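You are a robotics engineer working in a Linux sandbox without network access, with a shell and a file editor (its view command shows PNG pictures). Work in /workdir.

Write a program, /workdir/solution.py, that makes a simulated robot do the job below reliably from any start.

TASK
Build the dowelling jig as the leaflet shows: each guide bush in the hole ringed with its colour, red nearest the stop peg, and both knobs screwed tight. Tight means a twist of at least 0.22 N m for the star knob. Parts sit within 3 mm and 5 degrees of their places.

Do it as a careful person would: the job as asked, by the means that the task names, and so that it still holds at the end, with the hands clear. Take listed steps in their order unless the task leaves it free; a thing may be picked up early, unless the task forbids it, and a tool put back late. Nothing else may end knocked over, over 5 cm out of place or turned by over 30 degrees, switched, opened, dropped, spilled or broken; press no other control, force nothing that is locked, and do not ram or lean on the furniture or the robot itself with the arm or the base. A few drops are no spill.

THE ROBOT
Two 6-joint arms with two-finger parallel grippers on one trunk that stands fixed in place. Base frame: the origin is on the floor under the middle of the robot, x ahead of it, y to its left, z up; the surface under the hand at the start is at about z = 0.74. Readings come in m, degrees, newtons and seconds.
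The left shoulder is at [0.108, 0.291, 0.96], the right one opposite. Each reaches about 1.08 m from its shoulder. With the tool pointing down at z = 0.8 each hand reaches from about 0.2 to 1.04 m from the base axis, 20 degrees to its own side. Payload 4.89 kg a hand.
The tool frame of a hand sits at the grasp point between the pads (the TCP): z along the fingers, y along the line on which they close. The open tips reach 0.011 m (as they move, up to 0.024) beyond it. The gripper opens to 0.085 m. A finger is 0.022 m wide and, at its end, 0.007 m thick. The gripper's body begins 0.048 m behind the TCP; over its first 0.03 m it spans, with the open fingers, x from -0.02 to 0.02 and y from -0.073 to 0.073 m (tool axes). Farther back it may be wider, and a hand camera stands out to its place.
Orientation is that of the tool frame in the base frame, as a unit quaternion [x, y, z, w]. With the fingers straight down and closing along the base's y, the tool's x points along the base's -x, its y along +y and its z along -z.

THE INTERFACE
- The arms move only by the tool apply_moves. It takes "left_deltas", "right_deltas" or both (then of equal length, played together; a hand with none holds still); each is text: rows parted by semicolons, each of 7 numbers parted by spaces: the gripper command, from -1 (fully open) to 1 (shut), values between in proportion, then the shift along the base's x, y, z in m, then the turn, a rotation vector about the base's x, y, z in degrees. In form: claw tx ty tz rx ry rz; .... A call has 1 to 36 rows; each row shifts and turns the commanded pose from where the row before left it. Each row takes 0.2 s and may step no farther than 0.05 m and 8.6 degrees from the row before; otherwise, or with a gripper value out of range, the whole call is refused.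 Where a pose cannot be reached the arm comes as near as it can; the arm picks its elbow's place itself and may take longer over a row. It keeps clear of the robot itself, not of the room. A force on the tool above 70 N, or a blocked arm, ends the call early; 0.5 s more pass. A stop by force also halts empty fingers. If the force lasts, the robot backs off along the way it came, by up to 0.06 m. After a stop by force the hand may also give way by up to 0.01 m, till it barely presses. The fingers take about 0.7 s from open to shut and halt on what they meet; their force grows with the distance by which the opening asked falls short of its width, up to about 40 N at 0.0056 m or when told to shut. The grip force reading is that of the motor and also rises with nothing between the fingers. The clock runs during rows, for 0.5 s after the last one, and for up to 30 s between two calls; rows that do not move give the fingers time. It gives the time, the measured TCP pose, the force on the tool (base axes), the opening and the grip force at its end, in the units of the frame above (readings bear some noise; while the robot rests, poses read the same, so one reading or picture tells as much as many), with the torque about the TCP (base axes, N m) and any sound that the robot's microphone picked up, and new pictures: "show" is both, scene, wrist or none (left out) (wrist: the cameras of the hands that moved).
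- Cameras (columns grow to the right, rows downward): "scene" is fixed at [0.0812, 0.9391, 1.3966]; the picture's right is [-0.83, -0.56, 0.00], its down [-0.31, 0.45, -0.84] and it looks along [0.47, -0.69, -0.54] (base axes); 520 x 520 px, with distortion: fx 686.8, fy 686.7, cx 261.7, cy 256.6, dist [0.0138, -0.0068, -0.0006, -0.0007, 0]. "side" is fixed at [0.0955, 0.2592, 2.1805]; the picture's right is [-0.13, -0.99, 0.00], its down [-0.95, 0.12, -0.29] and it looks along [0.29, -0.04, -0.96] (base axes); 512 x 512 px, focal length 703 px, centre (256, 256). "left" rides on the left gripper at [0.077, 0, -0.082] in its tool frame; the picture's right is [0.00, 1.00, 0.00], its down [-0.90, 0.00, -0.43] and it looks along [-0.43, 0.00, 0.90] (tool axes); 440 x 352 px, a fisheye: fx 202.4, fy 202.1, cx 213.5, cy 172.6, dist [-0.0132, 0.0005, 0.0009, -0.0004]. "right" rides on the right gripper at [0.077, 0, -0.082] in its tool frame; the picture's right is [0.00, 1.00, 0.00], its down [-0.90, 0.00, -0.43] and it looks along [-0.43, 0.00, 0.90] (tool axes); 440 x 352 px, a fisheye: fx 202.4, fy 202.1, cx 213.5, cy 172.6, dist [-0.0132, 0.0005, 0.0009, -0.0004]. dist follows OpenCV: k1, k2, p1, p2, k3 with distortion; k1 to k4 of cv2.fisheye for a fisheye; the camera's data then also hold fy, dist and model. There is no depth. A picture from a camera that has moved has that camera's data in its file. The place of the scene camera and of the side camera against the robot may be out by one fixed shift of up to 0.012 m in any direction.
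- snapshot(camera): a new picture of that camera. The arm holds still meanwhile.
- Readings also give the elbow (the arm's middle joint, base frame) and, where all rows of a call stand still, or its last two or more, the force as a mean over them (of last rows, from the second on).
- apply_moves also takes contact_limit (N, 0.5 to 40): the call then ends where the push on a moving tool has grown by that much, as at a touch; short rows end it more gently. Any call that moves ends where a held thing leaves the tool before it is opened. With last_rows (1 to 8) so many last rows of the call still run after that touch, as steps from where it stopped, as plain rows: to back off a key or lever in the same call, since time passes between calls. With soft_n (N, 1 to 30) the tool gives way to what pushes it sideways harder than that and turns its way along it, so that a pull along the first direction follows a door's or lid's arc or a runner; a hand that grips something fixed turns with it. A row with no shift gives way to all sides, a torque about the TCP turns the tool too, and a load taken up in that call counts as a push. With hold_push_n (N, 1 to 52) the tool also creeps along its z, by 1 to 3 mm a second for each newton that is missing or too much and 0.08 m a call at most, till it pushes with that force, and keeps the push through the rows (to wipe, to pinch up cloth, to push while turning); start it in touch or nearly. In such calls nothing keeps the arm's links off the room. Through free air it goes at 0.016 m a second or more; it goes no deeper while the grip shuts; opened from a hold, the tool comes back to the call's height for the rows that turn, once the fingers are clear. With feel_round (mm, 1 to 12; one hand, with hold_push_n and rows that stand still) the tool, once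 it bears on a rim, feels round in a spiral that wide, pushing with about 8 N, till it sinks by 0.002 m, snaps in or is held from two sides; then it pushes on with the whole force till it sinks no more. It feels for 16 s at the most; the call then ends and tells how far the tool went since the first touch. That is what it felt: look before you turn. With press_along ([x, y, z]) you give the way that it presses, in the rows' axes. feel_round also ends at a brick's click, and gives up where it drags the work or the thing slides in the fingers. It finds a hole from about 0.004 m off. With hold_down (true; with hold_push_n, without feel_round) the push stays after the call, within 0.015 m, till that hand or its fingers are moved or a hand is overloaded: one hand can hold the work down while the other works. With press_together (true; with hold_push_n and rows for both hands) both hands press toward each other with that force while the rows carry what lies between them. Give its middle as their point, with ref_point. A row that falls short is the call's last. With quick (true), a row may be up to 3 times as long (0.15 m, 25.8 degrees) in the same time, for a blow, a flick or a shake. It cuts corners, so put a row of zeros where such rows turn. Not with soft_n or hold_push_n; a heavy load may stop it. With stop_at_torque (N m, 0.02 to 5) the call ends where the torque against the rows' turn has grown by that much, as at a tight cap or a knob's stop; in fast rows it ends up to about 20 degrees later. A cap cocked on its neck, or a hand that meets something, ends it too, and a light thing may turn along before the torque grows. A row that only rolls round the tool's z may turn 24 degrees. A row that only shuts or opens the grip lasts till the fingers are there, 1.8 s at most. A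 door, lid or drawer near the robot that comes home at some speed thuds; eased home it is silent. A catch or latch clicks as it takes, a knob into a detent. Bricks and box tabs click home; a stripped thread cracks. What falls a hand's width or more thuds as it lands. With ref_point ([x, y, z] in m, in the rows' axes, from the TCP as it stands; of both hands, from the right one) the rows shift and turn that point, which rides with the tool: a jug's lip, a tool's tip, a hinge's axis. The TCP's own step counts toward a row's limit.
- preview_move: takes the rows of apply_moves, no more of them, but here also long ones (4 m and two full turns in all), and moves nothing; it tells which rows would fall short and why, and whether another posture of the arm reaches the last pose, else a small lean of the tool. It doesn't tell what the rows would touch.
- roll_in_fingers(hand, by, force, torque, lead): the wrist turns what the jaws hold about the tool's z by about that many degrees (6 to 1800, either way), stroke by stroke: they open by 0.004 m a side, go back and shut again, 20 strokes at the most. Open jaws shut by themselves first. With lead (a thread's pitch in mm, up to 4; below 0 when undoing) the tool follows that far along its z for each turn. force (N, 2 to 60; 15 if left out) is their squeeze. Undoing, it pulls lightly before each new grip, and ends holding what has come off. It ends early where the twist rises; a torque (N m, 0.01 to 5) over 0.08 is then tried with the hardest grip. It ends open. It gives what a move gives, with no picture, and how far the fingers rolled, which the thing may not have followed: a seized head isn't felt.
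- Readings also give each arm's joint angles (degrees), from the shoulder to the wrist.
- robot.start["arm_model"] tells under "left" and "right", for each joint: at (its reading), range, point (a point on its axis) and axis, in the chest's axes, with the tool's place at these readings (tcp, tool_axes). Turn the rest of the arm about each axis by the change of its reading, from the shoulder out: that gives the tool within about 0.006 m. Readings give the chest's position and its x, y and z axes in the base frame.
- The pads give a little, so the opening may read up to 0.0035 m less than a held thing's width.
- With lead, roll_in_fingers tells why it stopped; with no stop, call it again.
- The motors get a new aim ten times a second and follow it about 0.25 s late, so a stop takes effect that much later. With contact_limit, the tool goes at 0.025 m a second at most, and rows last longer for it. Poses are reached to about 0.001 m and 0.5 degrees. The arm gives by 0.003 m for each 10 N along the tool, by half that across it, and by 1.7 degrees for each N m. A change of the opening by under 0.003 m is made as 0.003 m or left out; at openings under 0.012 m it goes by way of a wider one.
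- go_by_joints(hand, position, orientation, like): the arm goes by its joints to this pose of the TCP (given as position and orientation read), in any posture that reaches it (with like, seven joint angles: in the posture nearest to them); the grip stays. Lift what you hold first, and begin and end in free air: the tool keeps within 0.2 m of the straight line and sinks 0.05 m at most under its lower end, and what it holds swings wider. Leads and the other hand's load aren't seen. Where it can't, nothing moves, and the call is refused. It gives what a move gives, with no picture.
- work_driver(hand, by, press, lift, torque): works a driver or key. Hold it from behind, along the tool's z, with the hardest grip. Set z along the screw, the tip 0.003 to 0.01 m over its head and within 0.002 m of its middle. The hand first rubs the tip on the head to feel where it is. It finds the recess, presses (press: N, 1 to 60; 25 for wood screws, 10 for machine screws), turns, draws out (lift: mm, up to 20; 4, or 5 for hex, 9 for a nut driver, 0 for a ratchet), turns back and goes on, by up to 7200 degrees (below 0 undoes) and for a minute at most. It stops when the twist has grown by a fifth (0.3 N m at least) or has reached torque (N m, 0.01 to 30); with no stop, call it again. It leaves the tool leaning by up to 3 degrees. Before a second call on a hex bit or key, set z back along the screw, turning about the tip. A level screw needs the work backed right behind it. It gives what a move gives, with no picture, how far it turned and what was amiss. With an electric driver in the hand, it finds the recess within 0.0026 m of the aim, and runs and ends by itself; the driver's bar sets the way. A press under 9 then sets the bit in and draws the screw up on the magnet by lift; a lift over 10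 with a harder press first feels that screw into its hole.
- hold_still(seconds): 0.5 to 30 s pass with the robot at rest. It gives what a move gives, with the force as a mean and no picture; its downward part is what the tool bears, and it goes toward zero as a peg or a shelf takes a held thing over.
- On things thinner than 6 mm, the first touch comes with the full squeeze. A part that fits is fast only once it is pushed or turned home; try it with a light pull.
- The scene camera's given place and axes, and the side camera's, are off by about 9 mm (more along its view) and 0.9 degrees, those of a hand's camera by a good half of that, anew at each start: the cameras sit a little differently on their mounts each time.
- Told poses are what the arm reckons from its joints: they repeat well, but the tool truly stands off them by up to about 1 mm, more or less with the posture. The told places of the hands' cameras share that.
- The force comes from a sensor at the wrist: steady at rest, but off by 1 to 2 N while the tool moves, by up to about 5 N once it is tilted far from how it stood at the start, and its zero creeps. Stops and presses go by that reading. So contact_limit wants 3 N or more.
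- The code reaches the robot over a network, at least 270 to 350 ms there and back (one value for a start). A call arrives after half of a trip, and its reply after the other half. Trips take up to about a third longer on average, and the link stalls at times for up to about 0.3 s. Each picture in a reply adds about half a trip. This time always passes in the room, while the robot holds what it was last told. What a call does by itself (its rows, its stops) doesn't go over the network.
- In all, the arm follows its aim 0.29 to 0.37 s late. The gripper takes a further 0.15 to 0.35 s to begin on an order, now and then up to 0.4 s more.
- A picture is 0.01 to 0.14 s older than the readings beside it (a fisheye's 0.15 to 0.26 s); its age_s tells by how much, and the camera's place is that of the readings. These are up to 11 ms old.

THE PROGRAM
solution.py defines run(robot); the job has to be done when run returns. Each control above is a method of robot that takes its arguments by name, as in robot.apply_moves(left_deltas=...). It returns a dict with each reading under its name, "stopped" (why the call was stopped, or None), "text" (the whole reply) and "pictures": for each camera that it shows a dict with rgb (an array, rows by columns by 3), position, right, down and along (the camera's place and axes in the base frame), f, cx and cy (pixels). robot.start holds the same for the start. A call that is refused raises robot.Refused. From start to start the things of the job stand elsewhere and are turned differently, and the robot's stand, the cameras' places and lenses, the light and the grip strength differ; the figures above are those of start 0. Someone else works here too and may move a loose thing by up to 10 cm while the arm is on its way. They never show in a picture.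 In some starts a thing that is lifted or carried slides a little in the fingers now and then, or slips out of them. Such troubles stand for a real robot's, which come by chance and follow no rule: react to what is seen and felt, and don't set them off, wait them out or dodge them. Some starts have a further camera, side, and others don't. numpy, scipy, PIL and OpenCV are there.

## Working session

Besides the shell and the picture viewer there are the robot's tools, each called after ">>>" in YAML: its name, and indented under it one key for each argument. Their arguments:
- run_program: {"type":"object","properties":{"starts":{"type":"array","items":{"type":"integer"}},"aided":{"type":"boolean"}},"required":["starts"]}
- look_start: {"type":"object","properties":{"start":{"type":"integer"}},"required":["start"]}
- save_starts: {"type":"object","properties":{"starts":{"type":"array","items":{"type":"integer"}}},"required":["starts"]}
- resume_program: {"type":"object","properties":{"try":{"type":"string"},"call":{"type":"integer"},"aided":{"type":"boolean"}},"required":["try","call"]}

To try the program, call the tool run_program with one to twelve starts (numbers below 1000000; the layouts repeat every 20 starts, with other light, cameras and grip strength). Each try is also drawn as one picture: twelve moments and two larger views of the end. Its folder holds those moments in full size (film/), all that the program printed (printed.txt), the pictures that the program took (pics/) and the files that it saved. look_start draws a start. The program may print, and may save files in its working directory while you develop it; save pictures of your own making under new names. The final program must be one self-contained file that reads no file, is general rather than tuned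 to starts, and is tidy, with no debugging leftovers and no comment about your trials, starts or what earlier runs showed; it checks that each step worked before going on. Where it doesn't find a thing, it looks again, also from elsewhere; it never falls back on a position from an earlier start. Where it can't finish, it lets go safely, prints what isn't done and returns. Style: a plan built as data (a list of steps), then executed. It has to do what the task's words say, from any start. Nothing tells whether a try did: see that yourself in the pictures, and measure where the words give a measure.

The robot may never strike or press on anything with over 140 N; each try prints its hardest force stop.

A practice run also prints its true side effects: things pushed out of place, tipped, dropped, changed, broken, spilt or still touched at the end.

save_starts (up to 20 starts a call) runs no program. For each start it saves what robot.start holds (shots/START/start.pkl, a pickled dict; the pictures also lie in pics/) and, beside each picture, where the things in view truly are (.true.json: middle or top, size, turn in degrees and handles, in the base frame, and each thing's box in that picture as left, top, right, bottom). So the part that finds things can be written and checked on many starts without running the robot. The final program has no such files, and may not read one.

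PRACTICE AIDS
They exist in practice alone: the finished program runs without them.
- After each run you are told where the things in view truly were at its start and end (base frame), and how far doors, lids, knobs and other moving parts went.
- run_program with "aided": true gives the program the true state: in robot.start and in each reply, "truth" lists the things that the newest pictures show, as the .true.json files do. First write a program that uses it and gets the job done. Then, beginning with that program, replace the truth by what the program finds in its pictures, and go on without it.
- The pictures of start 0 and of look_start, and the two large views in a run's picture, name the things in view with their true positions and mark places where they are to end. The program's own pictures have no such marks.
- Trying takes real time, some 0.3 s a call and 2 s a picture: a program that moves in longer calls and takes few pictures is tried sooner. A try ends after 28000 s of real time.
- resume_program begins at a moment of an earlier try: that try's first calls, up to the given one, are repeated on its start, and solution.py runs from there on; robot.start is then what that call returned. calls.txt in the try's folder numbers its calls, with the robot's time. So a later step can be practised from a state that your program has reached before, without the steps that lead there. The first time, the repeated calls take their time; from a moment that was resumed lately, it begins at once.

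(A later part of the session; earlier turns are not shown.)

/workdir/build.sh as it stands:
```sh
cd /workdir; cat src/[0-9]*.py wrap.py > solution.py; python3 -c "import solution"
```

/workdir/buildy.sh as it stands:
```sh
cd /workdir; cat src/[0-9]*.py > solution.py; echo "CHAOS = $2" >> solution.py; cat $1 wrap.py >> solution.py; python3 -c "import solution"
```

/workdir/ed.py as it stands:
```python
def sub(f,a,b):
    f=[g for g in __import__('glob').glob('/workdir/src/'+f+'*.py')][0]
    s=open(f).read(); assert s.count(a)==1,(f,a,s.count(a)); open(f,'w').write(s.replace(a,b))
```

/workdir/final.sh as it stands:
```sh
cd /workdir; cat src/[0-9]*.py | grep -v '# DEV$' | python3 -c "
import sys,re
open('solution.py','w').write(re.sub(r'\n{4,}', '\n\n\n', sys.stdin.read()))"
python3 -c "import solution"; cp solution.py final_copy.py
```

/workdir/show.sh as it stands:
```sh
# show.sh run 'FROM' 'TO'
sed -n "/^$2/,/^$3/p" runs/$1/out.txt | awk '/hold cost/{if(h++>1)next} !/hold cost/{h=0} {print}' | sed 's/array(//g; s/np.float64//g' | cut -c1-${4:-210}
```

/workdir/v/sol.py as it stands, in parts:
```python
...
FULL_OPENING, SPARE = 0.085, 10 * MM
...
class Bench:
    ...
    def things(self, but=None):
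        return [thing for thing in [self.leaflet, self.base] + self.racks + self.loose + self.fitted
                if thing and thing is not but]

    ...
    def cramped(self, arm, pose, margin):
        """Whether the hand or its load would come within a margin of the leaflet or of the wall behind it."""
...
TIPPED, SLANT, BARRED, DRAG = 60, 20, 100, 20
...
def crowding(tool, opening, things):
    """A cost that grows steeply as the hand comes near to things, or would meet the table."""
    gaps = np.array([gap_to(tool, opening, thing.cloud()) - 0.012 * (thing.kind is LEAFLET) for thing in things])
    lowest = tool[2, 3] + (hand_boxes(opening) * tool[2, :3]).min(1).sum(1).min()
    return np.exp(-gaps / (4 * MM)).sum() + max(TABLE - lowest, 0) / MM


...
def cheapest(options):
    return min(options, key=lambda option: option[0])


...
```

>>> run_program:
  starts: [207,211]
  aided: true

```text
start 207: the program ran to its end; ended at 1002 s after 209 calls; force stops 0; side effects: none; picture: runs/036_start207/film.png
truly, at the start (base frame, m): black jig base middle [0.687, 0.114, 0.787], turned 93.0 degrees; stop peg middle [0.556, 0.231, 0.758], turned 22.0 degrees; cherry fence middle [0.471, 0.124, 0.759], turned 30.0 degrees; red guide bush middle [0.485, 0.436, 0.753], turned -84.0 degrees; yellow guide bush middle [0.717, 0.443, 0.753], turned -53.0 degrees; blue guide bush middle [0.541, -0.005, 0.753], turned -18.0 degrees; maple guide bar middle [0.683, 0.372, 0.749], turned -7.0 degrees; walnut spacer middle [0.528, -0.337, 0.757], turned 26.0 degrees; wide washer middle [0.47, -0.173, 0.763], turned -90.0 degrees; walnut spacer middle [0.632, -0.076, 0.757], turned -33.0 degrees; wide washer middle [0.47, -0.237, 0.763], turned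 -90.0 degrees; star knob middle [0.407, -0.022, 0.751], turned 124.0 degrees; star knob middle [0.562, -0.132, 0.751], turned -66.0 degrees; dowelling jig leaflet middle [0.9, 0.073, 0.873], turned -88.0 degrees
truly, at the end (base frame, m): black jig base middle [0.687, 0.114, 0.787], turned 93.0 degrees; stop peg middle [0.556, 0.231, 0.758], turned 22.0 degrees; cherry fence middle [0.471, 0.124, 0.759], turned 30.0 degrees; red guide bush middle [0.485, 0.436, 0.753], turned -84.0 degrees; yellow guide bush middle [0.717, 0.443, 0.753], turned -53.0 degrees; blue guide bush middle [0.541, -0.005, 0.753], turned -18.0 degrees; maple guide bar middle [0.667, 0.113, 0.807], turned 93.0 degrees; walnut spacer middle [0.661, 0.218, 0.781], turned 72.0 degrees; wide washer middle [0.47, -0.173, 0.763], turned -90.0 degrees; walnut spacer middle [0.673, 0.008, 0.781], turned -61.0 degrees; wide washer middle [0.47, -0.237, 0.763], turned -90.0 degrees; star knob middle [0.407, -0.022, 0.751], turned 124.0 degrees; star knob middle [0.562, -0.132, 0.751], turned -66.0 degrees
Trouble: the guide bar was overturned. | Trouble: the guide bar lay on its edge, and has to be laid flat to tell its faces apart. | Trouble: the guide bar was overturned. | Trouble: the guide bar lay on its edge, and has to be laid flat to tell its faces apart. | The jig is built.

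start 211: the program ran to its end; ended at 1214 s after 239 calls; force stops 0; side effects: none; picture: runs/036_start211/film.png
truly, at the start (base frame, m): black jig base middle [0.695, 0.11, 0.787], turned -90.0 degrees; stop peg middle [0.798, 0.098, 0.758], turned -59.0 degrees; cherry fence middle [0.49, 0.322, 0.759], turned 89.0 degrees; red guide bush middle [0.64, 0.473, 0.753], turned -5.0 degrees; yellow guide bush middle [0.639, 0.358, 0.754], turned 125.0 degrees; blue guide bush middle [0.487, 0.159, 0.753], turned 90.0 degrees; maple guide bar middle [0.808, 0.438, 0.749], turned 16.0 degrees; walnut spacer middle [0.565, -0.055, 0.757], turned 34.0 degrees; wide washer middle [0.57, -0.123, 0.763], turned -90.0 degrees; walnut spacer middle [0.769, -0.079, 0.757], turned 39.0 degrees; wide washer middle [0.57, -0.187, 0.763], turned -90.0 degrees; star knob middle [0.819, -0.222, 0.751], turned -121.0 degrees; star knob middle [0.833, 0.012, 0.751], turned -151.0 degrees
truly, at the end (base frame, m): black jig base middle [0.695, 0.11, 0.787], turned -90.0 degrees; stop peg middle [0.798, 0.098, 0.758], turned -59.0 degrees; cherry fence middle [0.49, 0.322, 0.759], turned 89.0 degrees; red guide bush middle [0.64, 0.473, 0.753], turned -5.0 degrees; yellow guide bush middle [0.639, 0.358, 0.754], turned 125.0 degrees; blue guide bush middle [0.487, 0.159, 0.753], turned 90.0 degrees; maple guide bar middle [0.715, 0.11, 0.807], turned -90.0 degrees; walnut spacer middle [0.716, 0.005, 0.781], turned -15.0 degrees; wide washer middle [0.57, -0.123, 0.763], turned -90.0 degrees; walnut spacer middle [0.715, 0.215, 0.781], turned 37.0 degrees; wide washer middle [0.57, -0.187, 0.763], turned -90.0 degrees; star knob middle [0.819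, -0.222, 0.751], turned -121.0 degrees; star knob middle [0.833, 0.012, 0.751], turned -151.0 degrees
Trouble: the guide bar was overturned. | Trouble: the guide bar lay on its edge, and has to be laid flat to tell its faces apart. | Trouble: the guide bar is not where it was. | Trouble: the guide bar was overturned. | Trouble: the guide bar lay on its edge, and has to be laid flat to tell its faces apart. | The jig is built.
```

```bash
cd /workdir; for s in 207 211; do grep -E "FOUND|placed|free|meet" runs/036_start$s/out.txt | sed 's/array//g; s/np.float64//g' | cut -c1-150; done; bash final.sh; python3 lint.py; bash build.sh
```

```text
  placed 0.76 [-1.16  0.02 -0.76] 1.2
  placed 0.76 [ 0.63  0.8  -1.07] 1.2
  free [(0.25), (0.38), (0.56), (2.31), (2.33)]
FOUND guide bar 0.67 [ 627.06 -152.49  759.  ] 90 45 put 90 45 [-127.66 -126.75    0.07] true [(([ 628., -152.,  759.]), 90, 45.0)]
  meet [-0.08  0.12  0.21] [0.05 0.11 0.03] None [10.2, 20.3, 0.0, 114.7, 144.8, 45.6, 14.4] [14.4, 15.7, 0.0, 122.2, 151.2, 46.5, 19.9]
  free [(0.42), (0.53), (0.72), (2.47), (4.87)]
FOUND guide bar 0.92 [ 659.96 -172.41  749.  ] 180 90 put 1 90 [  0.72 179.43  -0.13] true [(([ 660., -173.,  749.]), 180, 90.0)]
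  meet [ 0.24 -0.13 -0.58] [0.06 0.37 0.02] None [0.4, 32.8, 0.0, 126.9, 249.9, 25.5, 90.1] [6.7, 27.6, 0.0, 90.6, 28.3, 18.2, -89.9]
  free [(0.25), (0.38), (0.55), (2.31), (2.33)]
FOUND guide bar 0.59 [ 626.4  -152.72  759.  ] 90 45 put 90 45 [127.96 126.32  -0.26] true [(([ 628., -152.,  759.]), 90, 45.0)]
  meet [ 0.18 -0.29  1.03] [-0.08 -0.02  0.12] None [10.4, 20.2, 0.0, 114.9, 145.5, 45.8, 14.6] [14.5, 15.6, 0.0, 122.8, 152.5, 46.6, 19.7]
  free [(0.42), (0.53), (0.72), (2.47), (4.87)]
FOUND guide bar 0.93 [ 659.78 -174.97  749.  ] 180 90 put 0 90 [ -0.56 179.92  -0.38] true [(([ 660., -175.,  749.]), 180, 90.0)]
  meet [ 0.29 -0.13 -0.33] [ 0.12 -0.08 -0.47] None [0.5, 32.5, 0.0, 127.2, 249.2, 25.6, 89.6] [6.8, 27.8, 0.0, 90.3, 27.7, 18.7, -90.6]
  placed 0.73 [ 0.7  -0.15  0.11] 0.8
  placed 0.75 [-0.4   0.16 -0.75] 0.6
  placed 0.68 [-0.27 -0.06 -0.17] 0.3
  free [(0.3), (0.56), (2.14), (2.32), (2.37)]
FOUND guide bar 0.81 [ 660.47 -195.55  759.  ] 90 90 put 90 90 [  0.07 179.92   0.38] true [(([ 659., -196.,  759.]), 90, 90.0)]
  meet [0.82 1.01 0.23] [ 0.17 -0.17  0.15] None [10.5, 20.2, 0.0, 114.6, 144.8, 46.1, 14.5] [14.5, 15.1, 0.0, 123.5, 153.0, 46.6, 20.5]
  free [(0.47), (0.75), (4.85), (21.92), (33.11)]
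FOUND guide bar 0.9 [ 660.18 -212.16  749.  ] 180 90 put 0 90 [  -0.14 -180.      0.25] true [(([509., -13., 918.]), 135, -180.0)]
FOUND guide bar 0.9 [ 672.04 -279.38  749.  ] 180 90 put 180 90 [-0.  0.  0.] true [(([ 671., -278.,  749.]), 180, 90.0)]
  meet [-0.36  0.55 -0.34] [0.16 0.03 0.09] None [0.3, 32.6, 0.0, 127.1, 249.6, 25.1, 90.0] [7.0, 27.5, 0.0, 91.0, 28.3, 17.5, -89.9]
  free [(0.29), (0.55), (2.13), (2.31), (2.36)]
FOUND guide bar 0.83 [ 660.85 -197.45  759.  ] 90 -90 put 90 90 [-179.84   -0.1    -0.  ] true [(([ 660., -195.,  759.]), 90, 90.0)]
  meet [-0.52 -0.21 -0.14] [-0.3   0.08  0.33] None [10.4, 20.4, 0.0, 114.4, 144.7, 46.0, 14.3] [14.5, 15.5, 0.0, 123.2, 153.2, 46.4, 21.0]
  free [(0.46), (0.74), (4.85), (21.91), (33.11)]
FOUND guide bar 0.81 [ 660.47 -208.1   749.  ] 0 -90 put 0 90 [  0.25  -0.   179.69] true [(([ 659., -207.,  749.]), 0, -90.0)]
  placed 0.80 [-1.8   0.3   0.14] 1.8
lines 1808 False long: [(722, 121), (1679, 122)]
unused def run
undefined []
```

```bash
cd /workdir; python3 - <<'E'
from ed import sub
sub('40','''"""Whether the rings are on the face of a guide bar that is up. Even from afar the yellow is greener than the red."""''','''"""Whether a guide bar lies with its rings up. Even from afar the yellow one is greener than the red."""''')
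sub('70','''    return cheapest((cost + crowding(tool, arm.opening + SPARE, bench.things()) + BARRED * bench.cramped(arm, tool, 0.02),
                     tool) for cost, tool in options[:100])[1]
''','''    return cheapest((cost + crowding(tool, arm.opening + SPARE, bench.things())
                     + BARRED * bench.cramped(arm, tool, 0.02), tool) for cost, tool in options[:100])[1]
''')
E
for f in runs/0[123]*/out.txt; do grep -A3 "DROP" $f | grep -E "DROP|^Trouble|^[a-z ]+ \[\(" | head -9 | sed 's/array//g; s/stopped in row//; s/(.* hand): the held thing left the tool; the commanded pose is now the measured one//; s/Trouble: the//; s/slipped out of the fingers.//' | cut -c1-62 | tr '\n' ' ' | sed "s|^|$(basename $(dirname $f)) |"; echo; done | grep -v '^$' | cut -c1-330
```

```text
011_start78   DROP  8  [573.7  301.13 923.09]  guide bar  guide bar [(0.79, ([581.85, 370.62, 748.27]), 2)] 
014_start114   DROP  4  [517.64 312.8  886.5 ]  blue bush  blue bush [(0.92, ([517.4 , 312.87, 760.  ]), 0)] 
014_start118   DROP  7  [ 529.67 -325.33  922.85]  star knob  star knob [(0.53, ([ 662.6 , -473.27,  754.75]), 0)] star knob [(0.59, ([ 660.93, -473.89,  752.22]), 16)] 
016_start134   DROP  5  [707.75 158.39 780.  ]  yellow bush  yellow bush [(0.55, ([705.26, 188.58, 750.7 ]), 90)]   again [(0.53, ([705.43, 189.05, 750.7 ]), 90), (0.18, ([514. 
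018_start138   DROP  5  [335.82 231.1  918.98] Trouble the fence slipped out of the fingers 
020_start123   DROP  6  [510.1    1.93 930.76]  spacer  spacer [(0.85, ([505.58, -26.05, 780.69]), 0), (0.34, ([549.57   again [(0.73, ([505.6 , -25.57, 780.69]), 0), (0.28, ([549.8 
026_start145   DROP  8  [636.27 296.56 923.01]  guide bar  guide bar [(0.6, ([651.35, 302.93, 749.  ]), 0)]   again [(0.66, ([651.28, 302.95, 749.  ]), 0), (0.19, ([633.2   DROP  4  [539.03   6.48 895.6 ]  blue bush  blue bush [(0.86, ([540.68,   6.47, 760.  ]), 0)]   again [(0.86, ([541.09,   6.75, 760.  ]), 0), (0.16, ([ 686. 
028_start201   DROP  24  [ 630.12 -193.74  769.9 ]  guide bar  guide bar [(0.74, ([ 630.11, -194.69,  749.  ]), 0)]   again [(0.83, ([ 630.06, -194.68,  749.  ]), 0), (0.1, ([491 
028_start202   DROP  22  [424.32 443.2  978.89]  guide bar  guide bar [(0.56, ([426.02, 388.59, 749.  ]), 0)]   again [(0.65, ([425.99, 388.78, 749.  ]), 0), (0.13, ([487.5 
028_start203   DROP  5  [624.99 313.42 921.97]  guide bar  guide bar [(0.66, ([628.95, 334.8 , 749.  ]), 0)]   again [(0.73, ([628.47, 334.84, 749.  ]), 0), (0.15, ([334.6 
028_start206   DROP  1  [507.56 294.14 789.8 ]  blue bush  blue bush [(0.86, ([507.04, 298.62, 760.  ]), 0)]   again [(0.84, ([506.87, 298.92, 760.  ]), 0)]   DROP  17  [ 609.25 -212.77  927.45]  star knob  star knob [(0.47, ([ 512.28, -228.08,  757.82]), 46)]   again [(0.36, ([ 512.16, -236.22,  757.82]), 46), (0.15, ([8 
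028_start208   DROP  9  [468.08  -2.58 928.85]  star knob  star knob [(0.65, ([456.2 , -76.65, 757.82]), 46)]   again [(0.66, ([456.56, -76.41, 757.82]), 46), (0.14, ([436.   DROP  3 (left hand): the force on the tool changed by as muc  star knob  
030_start108   DROP  5  [664.06 -17.47 922.83] 0.0 Trouble: (outer) the red bush  
030_start14   DROP None [622.94 -25.21 770.13] 0.0 
031_start208   DROP  10  [523.09  49.02 910.75] 0.0  spacer  spacer [(0.6, ([527.29,   8.61, 756.75]), 0), (0.25, ([683.44,   again [(0.6, ([527.85,   8.86, 756.75]), 0), (0.27, ([684.08 
031_start211   DROP  15  [698.84   0.02 928.15] 0.0  star knob  star knob [(0.27, ([ 766.13, -141.35,  758.25]), 90)]   again [(0.27, ([ 766.17, -141.37,  758.25]), 90), (0.18, ([7 
031_start213   DROP  4  [756.58 -44.28 912.2 ] 0.0  blue bush  blue bush [(0.65, ([754.7 , -11.93, 753.27]), 77)]   again [(0.75, ([755.27, -11.7 , 753.27]), 77)] 
031_start217   DROP  8  [ 621.54 -145.22  910.85] 0.0  spacer  spacer [(0.62, ([ 598.81, -249.54,  755.  ]), 90), (0.32, ([59   again [(0.64, ([ 598.95, -249.46,  755.  ]), 90), (0.24, ([5 
031_start218   DROP  9  [601.42  71.52 920.6 ] 0.0  blue bush  blue bush [(0.63, ([655.16,  96.15, 753.27]), 77)]   again [(0.7, ([655.17,  96.18, 753.27]), 77)] 
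033_start208   DROP  8  [530.72   5.22 910.85] 0.0  spacer  spacer [(0.59, ([495.68, -90.56, 756.75]), 0), (0.26, ([683.35   again [(0.69, ([495.59, -90.73, 756.75]), 0), (0.26, ([684.5   DROP  7  [597.13  68.62 922.47] 0.0  guide bar  guide bar [(0.55, ([573.52, -37.09, 749.  ]), 0)]   again [(0.61, ([573.43, -37.25, 749.  ]), 
035_start203   DROP  5  [628.54 324.49 768.72] 0.0273  guide bar    DROP  6  [617.71 290.17 936.45] 0.0136  guide bar  
```

```bash
cd /workdir; bash buildy.sh chaos12.py "(12, {0: 1, 3: 1, 5: 1, 7: 1, 8: 1, 10: 1, 11: 1})"
```

```text
(no output)
```

>>> run_program:
  starts: [220,222,227,237]
  aided: true

```text
start 220: the program ran to its end; ended at 3542 s after 687 calls; force stops 0; side effects: none; picture: runs/037_start220/film.png
truly, at the start (base frame, m): black jig base middle [0.581, 0.124, 0.787], turned 71.0 degrees; stop peg middle [0.474, 0.481, 0.758], turned -26.0 degrees; cherry fence middle [0.4, 0.228, 0.751], turned 100.0 degrees; red guide bush middle [0.748, 0.067, 0.753], turned -166.0 degrees; yellow guide bush middle [0.5, 0.379, 0.753], turned 116.0 degrees; blue guide bush middle [0.559, 0.43, 0.753], turned -159.0 degrees; maple guide bar middle [0.656, 0.492, 0.749], turned 74.0 degrees; walnut spacer middle [0.585, -0.206, 0.757], turned 157.0 degrees; wide washer middle [0.47, -0.123, 0.763], turned -90.0 degrees; walnut spacer middle [0.364, -0.015, 0.757], turned 139.0 degrees; wide washer middle [0.47, -0.187, 0.763], turned -90.0 degrees; star knob middle [0.708, -0.199, 0.751], turned -127.0 degrees; star knob middle [0.679, -0.078, 0.751], turned 61.0 degrees
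truly, at the end (base frame, m): black jig base middle [0.586, 0.13, 0.787], turned 70.0 degrees; stop peg middle [0.547, 0.068, 0.768], turned 164.0 degrees; cherry fence middle [0.539, 0.147, 0.771], turned -110.0 degrees; red guide bush middle [0.553, 0.094, 0.814], turned -121.0 degrees; yellow guide bush middle [0.568, 0.137, 0.814], turned 97.0 degrees; blue guide bush middle [0.583, 0.179, 0.814], turned -122.0 degrees; maple guide bar middle [0.568, 0.137, 0.807], turned 70.0 degrees; walnut spacer middle [0.604, 0.235, 0.781], turned 166.0 degrees; wide washer middle [0.532, 0.038, 0.817], turned -124.0 degrees; walnut spacer middle [0.532, 0.038, 0.781], turned 165.0 degrees; wide washer middle [0.603, 0.235, 0.817], turned 10.0 degrees; star knob middle [0.604, 0.235, 0.83], turned -48.0 degrees; star knob middle [0.532, 0.038, 0.83], turned 136.0 degrees
Trouble: the stop peg was let fall at [533.89 169.03 922.5 ]. | Trouble: the stop peg could not be gripped. | Trouble: the spacer was let fall at [615.26 223.3  911.15]. | Trouble: the red bush was let fall at [638.17  74.72 920.1 ]. | Trouble: the red bush could not be gripped. | Trouble: the red bush could not be gripped. | Trouble: the blue bush was let fall at [574.31 316.6  920.8 ]. | Trouble: the washer was let fall at [514.92 -33.6  923.  ]. | Trouble: the star knob was let fall at [605.36 -21.64 929.2 ]. | Trouble: the star knob slipped out of the fingers. | Trouble: the star knob was let fall at [642.78 107.45 929.19]. | Trouble: the second knob has to be moved to open ground first. | Trouble: the second knob has shifted in the fingers. | Trouble: the second knob has shifted in the fingers. | Trouble: the star knob does not come tight. | Trouble: the star knob could not be gripped. | The jig is built.

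start 222: the program ran to its end; ended at 4828 s after 807 calls; force stops 0; side effects: none; picture: runs/037_start222/film.png
truly, at the start (base frame, m): black jig base middle [0.421, -0.102, 0.787], turned -177.0 degrees; stop peg middle [0.6, 0.066, 0.758], turned 2.0 degrees; cherry fence middle [0.433, 0.226, 0.764], turned 84.0 degrees; red guide bush middle [0.28, 0.089, 0.753], turned -43.0 degrees; yellow guide bush middle [0.589, 0.169, 0.753], turned -170.0 degrees; blue guide bush middle [0.548, 0.023, 0.753], turned 175.0 degrees; maple guide bar middle [0.656, 0.365, 0.749], turned 31.0 degrees; walnut spacer middle [0.425, -0.326, 0.757], turned 106.0 degrees; wide washer middle [0.37, -0.223, 0.763], turned -90.0 degrees; walnut spacer middle [0.401, -0.394, 0.757], turned 67.0 degrees; wide washer middle [0.37, -0.287, 0.763], turned -90.0 degrees; star knob middle [0.427, 0.019, 0.751], turned 11.0 degrees; star knob middle [0.553, -0.246, 0.751], turned -45.0 degrees; dowelling jig leaflet middle [0.785, -0.03, 0.873], turned -95.0 degrees
truly, at the end (base frame, m): black jig base middle [0.421, -0.102, 0.787], turned -177.0 degrees; stop peg middle [0.494, -0.114, 0.768], turned -50.0 degrees; cherry fence middle [0.424, -0.152, 0.771], turned 3.0 degrees; red guide bush middle [0.467, -0.119, 0.814], turned 114.0 degrees; yellow guide bush middle [0.422, -0.121, 0.814], turned -93.0 degrees; blue guide bush middle [0.377, -0.123, 0.814], turned 45.0 degrees; maple guide bar middle [0.422, -0.121, 0.807], turned -177.0 degrees; walnut spacer middle [0.528, -0.116, 0.781], turned -145.0 degrees; wide washer middle [0.459, -0.155, 0.792], turned -122.0 degrees; walnut spacer middle [0.318, -0.127, 0.781], turned 165.0 degrees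; wide washer middle [0.527, -0.116, 0.818], turned -72.0 degrees; star knob middle [0.427, 0.019, 0.751], turned 11.0 degrees; star knob middle [0.553, -0.246, 0.751], turned -45.0 degrees
Trouble: the stop peg was let fall at [493.87 -97.83 922.6 ]. | Trouble: the spacer was let fall at [ 316.89 -105.85  911.85]. | Trouble: the red bush was let fall at [ 465.74 -100.27  919.91]. | Trouble: the blue bush was let fall at [402.   -86.06 919.5 ]. | Trouble: the washer was let fall at [ 459.08 -148.96  923.6 ]. | Trouble: the washer could not be gripped. | Trouble: the washer could not be gripped. | Trouble: the washer is not where it was. | Trouble: the washer is not where it was. | Trouble: the washer is not where it was. | Trouble: the washer is not where it was. | Trouble: the washer is not where it was. | Trouble: the washer is not where it was. | Trouble: the washer is not where it was. | Trouble: the washer is not where it was. | Trouble: the washer is not where it was. | Trouble: the washer is not where it was. | Stopped, as the second washer could not be fitted. | Not done: second washer, first knob, second knob

start 227: the program ran to its end; ended at 1726 s after 369 calls; force stops 0; side effects: none; picture: runs/037_start227/film.png
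truly, at the start (base frame, m): black jig base middle [0.687, 0.114, 0.787], turned 93.0 degrees; stop peg middle [0.556, 0.231, 0.758], turned 22.0 degrees; cherry fence middle [0.471, 0.124, 0.759], turned 30.0 degrees; red guide bush middle [0.485, 0.436, 0.753], turned -84.0 degrees; yellow guide bush middle [0.717, 0.443, 0.753], turned -53.0 degrees; blue guide bush middle [0.541, -0.005, 0.753], turned -18.0 degrees; maple guide bar middle [0.683, 0.372, 0.749], turned -7.0 degrees; walnut spacer middle [0.528, -0.337, 0.757], turned 26.0 degrees; wide washer middle [0.47, -0.173, 0.763], turned -90.0 degrees; walnut spacer middle [0.632, -0.076, 0.757], turned -33.0 degrees; wide washer middle [0.47, -0.237, 0.763], turned -90.0 degrees; star knob middle [0.407, -0.022, 0.751], turned 124.0 degrees; star knob middle [0.562, -0.132, 0.751], turned -66.0 degrees; dowelling jig leaflet middle [0.9, 0.073, 0.873], turned -88.0 degrees
truly, at the end (base frame, m): black jig base middle [0.687, 0.114, 0.787], turned 93.0 degrees; stop peg middle [0.675, 0.041, 0.768], turned -20.0 degrees; cherry fence middle [0.637, 0.111, 0.771], turned 93.0 degrees; red guide bush middle [0.485, 0.436, 0.753], turned -84.0 degrees; yellow guide bush middle [0.717, 0.443, 0.753], turned -53.0 degrees; blue guide bush middle [0.541, -0.005, 0.753], turned -18.0 degrees; maple guide bar middle [0.683, 0.372, 0.749], turned -7.0 degrees; walnut spacer middle [0.779, 0.153, 0.755], turned 93.0 degrees; wide washer middle [0.47, -0.173, 0.763], turned -90.0 degrees; walnut spacer middle [0.673, 0.007, 0.781], turned -92.0 degrees; wide washer middle [0.47, -0.237, 0.763], turned -90.0 degrees; star knob middle [0.407, -0.022, 0.751], turned 124.0 degrees; star knob middle [0.562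, -0.132, 0.751], turned -66.0 degrees
Trouble: the stop peg was let fall at [667.46  72.04 921.3 ]. | Trouble: the spacer was let fall at [659.85 144.55 909.35]. | Trouble: the spacer could not be gripped. | Trouble: the spacer could not be gripped. | Trouble: the spacer could not be gripped. | Trouble: the spacer could not be gripped. | Trouble: the spacer could not be gripped. | Trouble: the spacer could not be gripped. | Trouble: the spacer could not be gripped. | Trouble: the spacer could not be gripped. | Trouble: the spacer could not be gripped. | Trouble: the spacer could not be gripped. | Trouble: the spacer could not be gripped. | Stopped, as the second spacer could not be fitted. | Not done: second spacer, guide bar, red bush, yellow bush, blue bush, first washer, second washer, first knob, second knob

start 237: the program ran to its end; ended at 2010 s after 430 calls; force stops 0; side effects: none; picture: runs/037_start237/film.png
truly, at the start (base frame, m): black jig base middle [0.667, -0.026, 0.787], turned 105.0 degrees; stop peg middle [0.496, 0.014, 0.758], turned 50.0 degrees; cherry fence middle [0.373, -0.077, 0.759], turned 97.0 degrees; red guide bush middle [0.499, 0.245, 0.753], turned -69.0 degrees; yellow guide bush middle [0.511, 0.11, 0.753], turned 34.0 degrees; blue guide bush middle [0.658, 0.24, 0.753], turned 48.0 degrees; maple guide bar middle [0.554, 0.34, 0.749], turned -164.0 degrees; walnut spacer middle [0.728, -0.216, 0.757], turned 175.0 degrees; wide washer middle [0.47, -0.273, 0.763], turned -90.0 degrees; walnut spacer middle [0.615, -0.259, 0.757], turned -144.0 degrees; wide washer middle [0.47, -0.337, 0.763], turned -90.0 degrees; star knob middle [0.558, -0.379, 0.751], turned 53.0 degrees; star knob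 middle [0.544, -0.291, 0.751], turned -76.0 degrees
truly, at the end (base frame, m): black jig base middle [0.666, -0.027, 0.787], turned 106.0 degrees; stop peg middle [0.671, -0.101, 0.768], turned -92.0 degrees; cherry fence middle [0.618, -0.042, 0.771], turned 106.0 degrees; red guide bush middle [0.659, -0.076, 0.814], turned -110.0 degrees; yellow guide bush middle [0.647, -0.033, 0.814], turned 34.0 degrees; blue guide bush middle [0.8, 0.062, 0.753], turned 151.0 degrees; maple guide bar middle [0.647, -0.033, 0.807], turned 106.0 degrees; walnut spacer middle [0.676, -0.134, 0.781], turned -148.0 degrees; wide washer middle [0.47, -0.273, 0.763], turned -90.0 degrees; walnut spacer middle [0.618, 0.067, 0.781], turned -179.0 degrees; wide washer middle [0.47, -0.337, 0.763], turned -90.0 degrees; star knob middle [0.558, -0.379, 0.751], turned 53.0 degrees; star knob middle [0.544, -0.291, 0.751], turned -76.0 degrees
Trouble: the stop peg was let fall at [653.83 -76.65 921.1 ]. | Trouble: the spacer was let fall at [632.58   2.59 910.84]. | Trouble: the spacer was not handed over squarely. | Trouble: the red bush was let fall at [606.15  55.43 919.49]. | Trouble: the blue bush was let fall at [652.24  15.28 920.6 ]. | Trouble: no blue bush is to be seen. | Trouble: no blue bush is to be seen. | Trouble: no blue bush is to be seen. | Trouble: no blue bush is to be seen. | Trouble: no blue bush is to be seen. | Trouble: no blue bush is to be seen. | Trouble: no blue bush is to be seen. | Trouble: no blue bush is to be seen. | Trouble: no blue bush is to be seen. | Trouble: no blue bush is to be seen. | Trouble: no blue bush is to be seen. | Stopped, as the blue bush could not be fitted. | Not done: blue bush, first washer, second washer, first knob, second knob
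```

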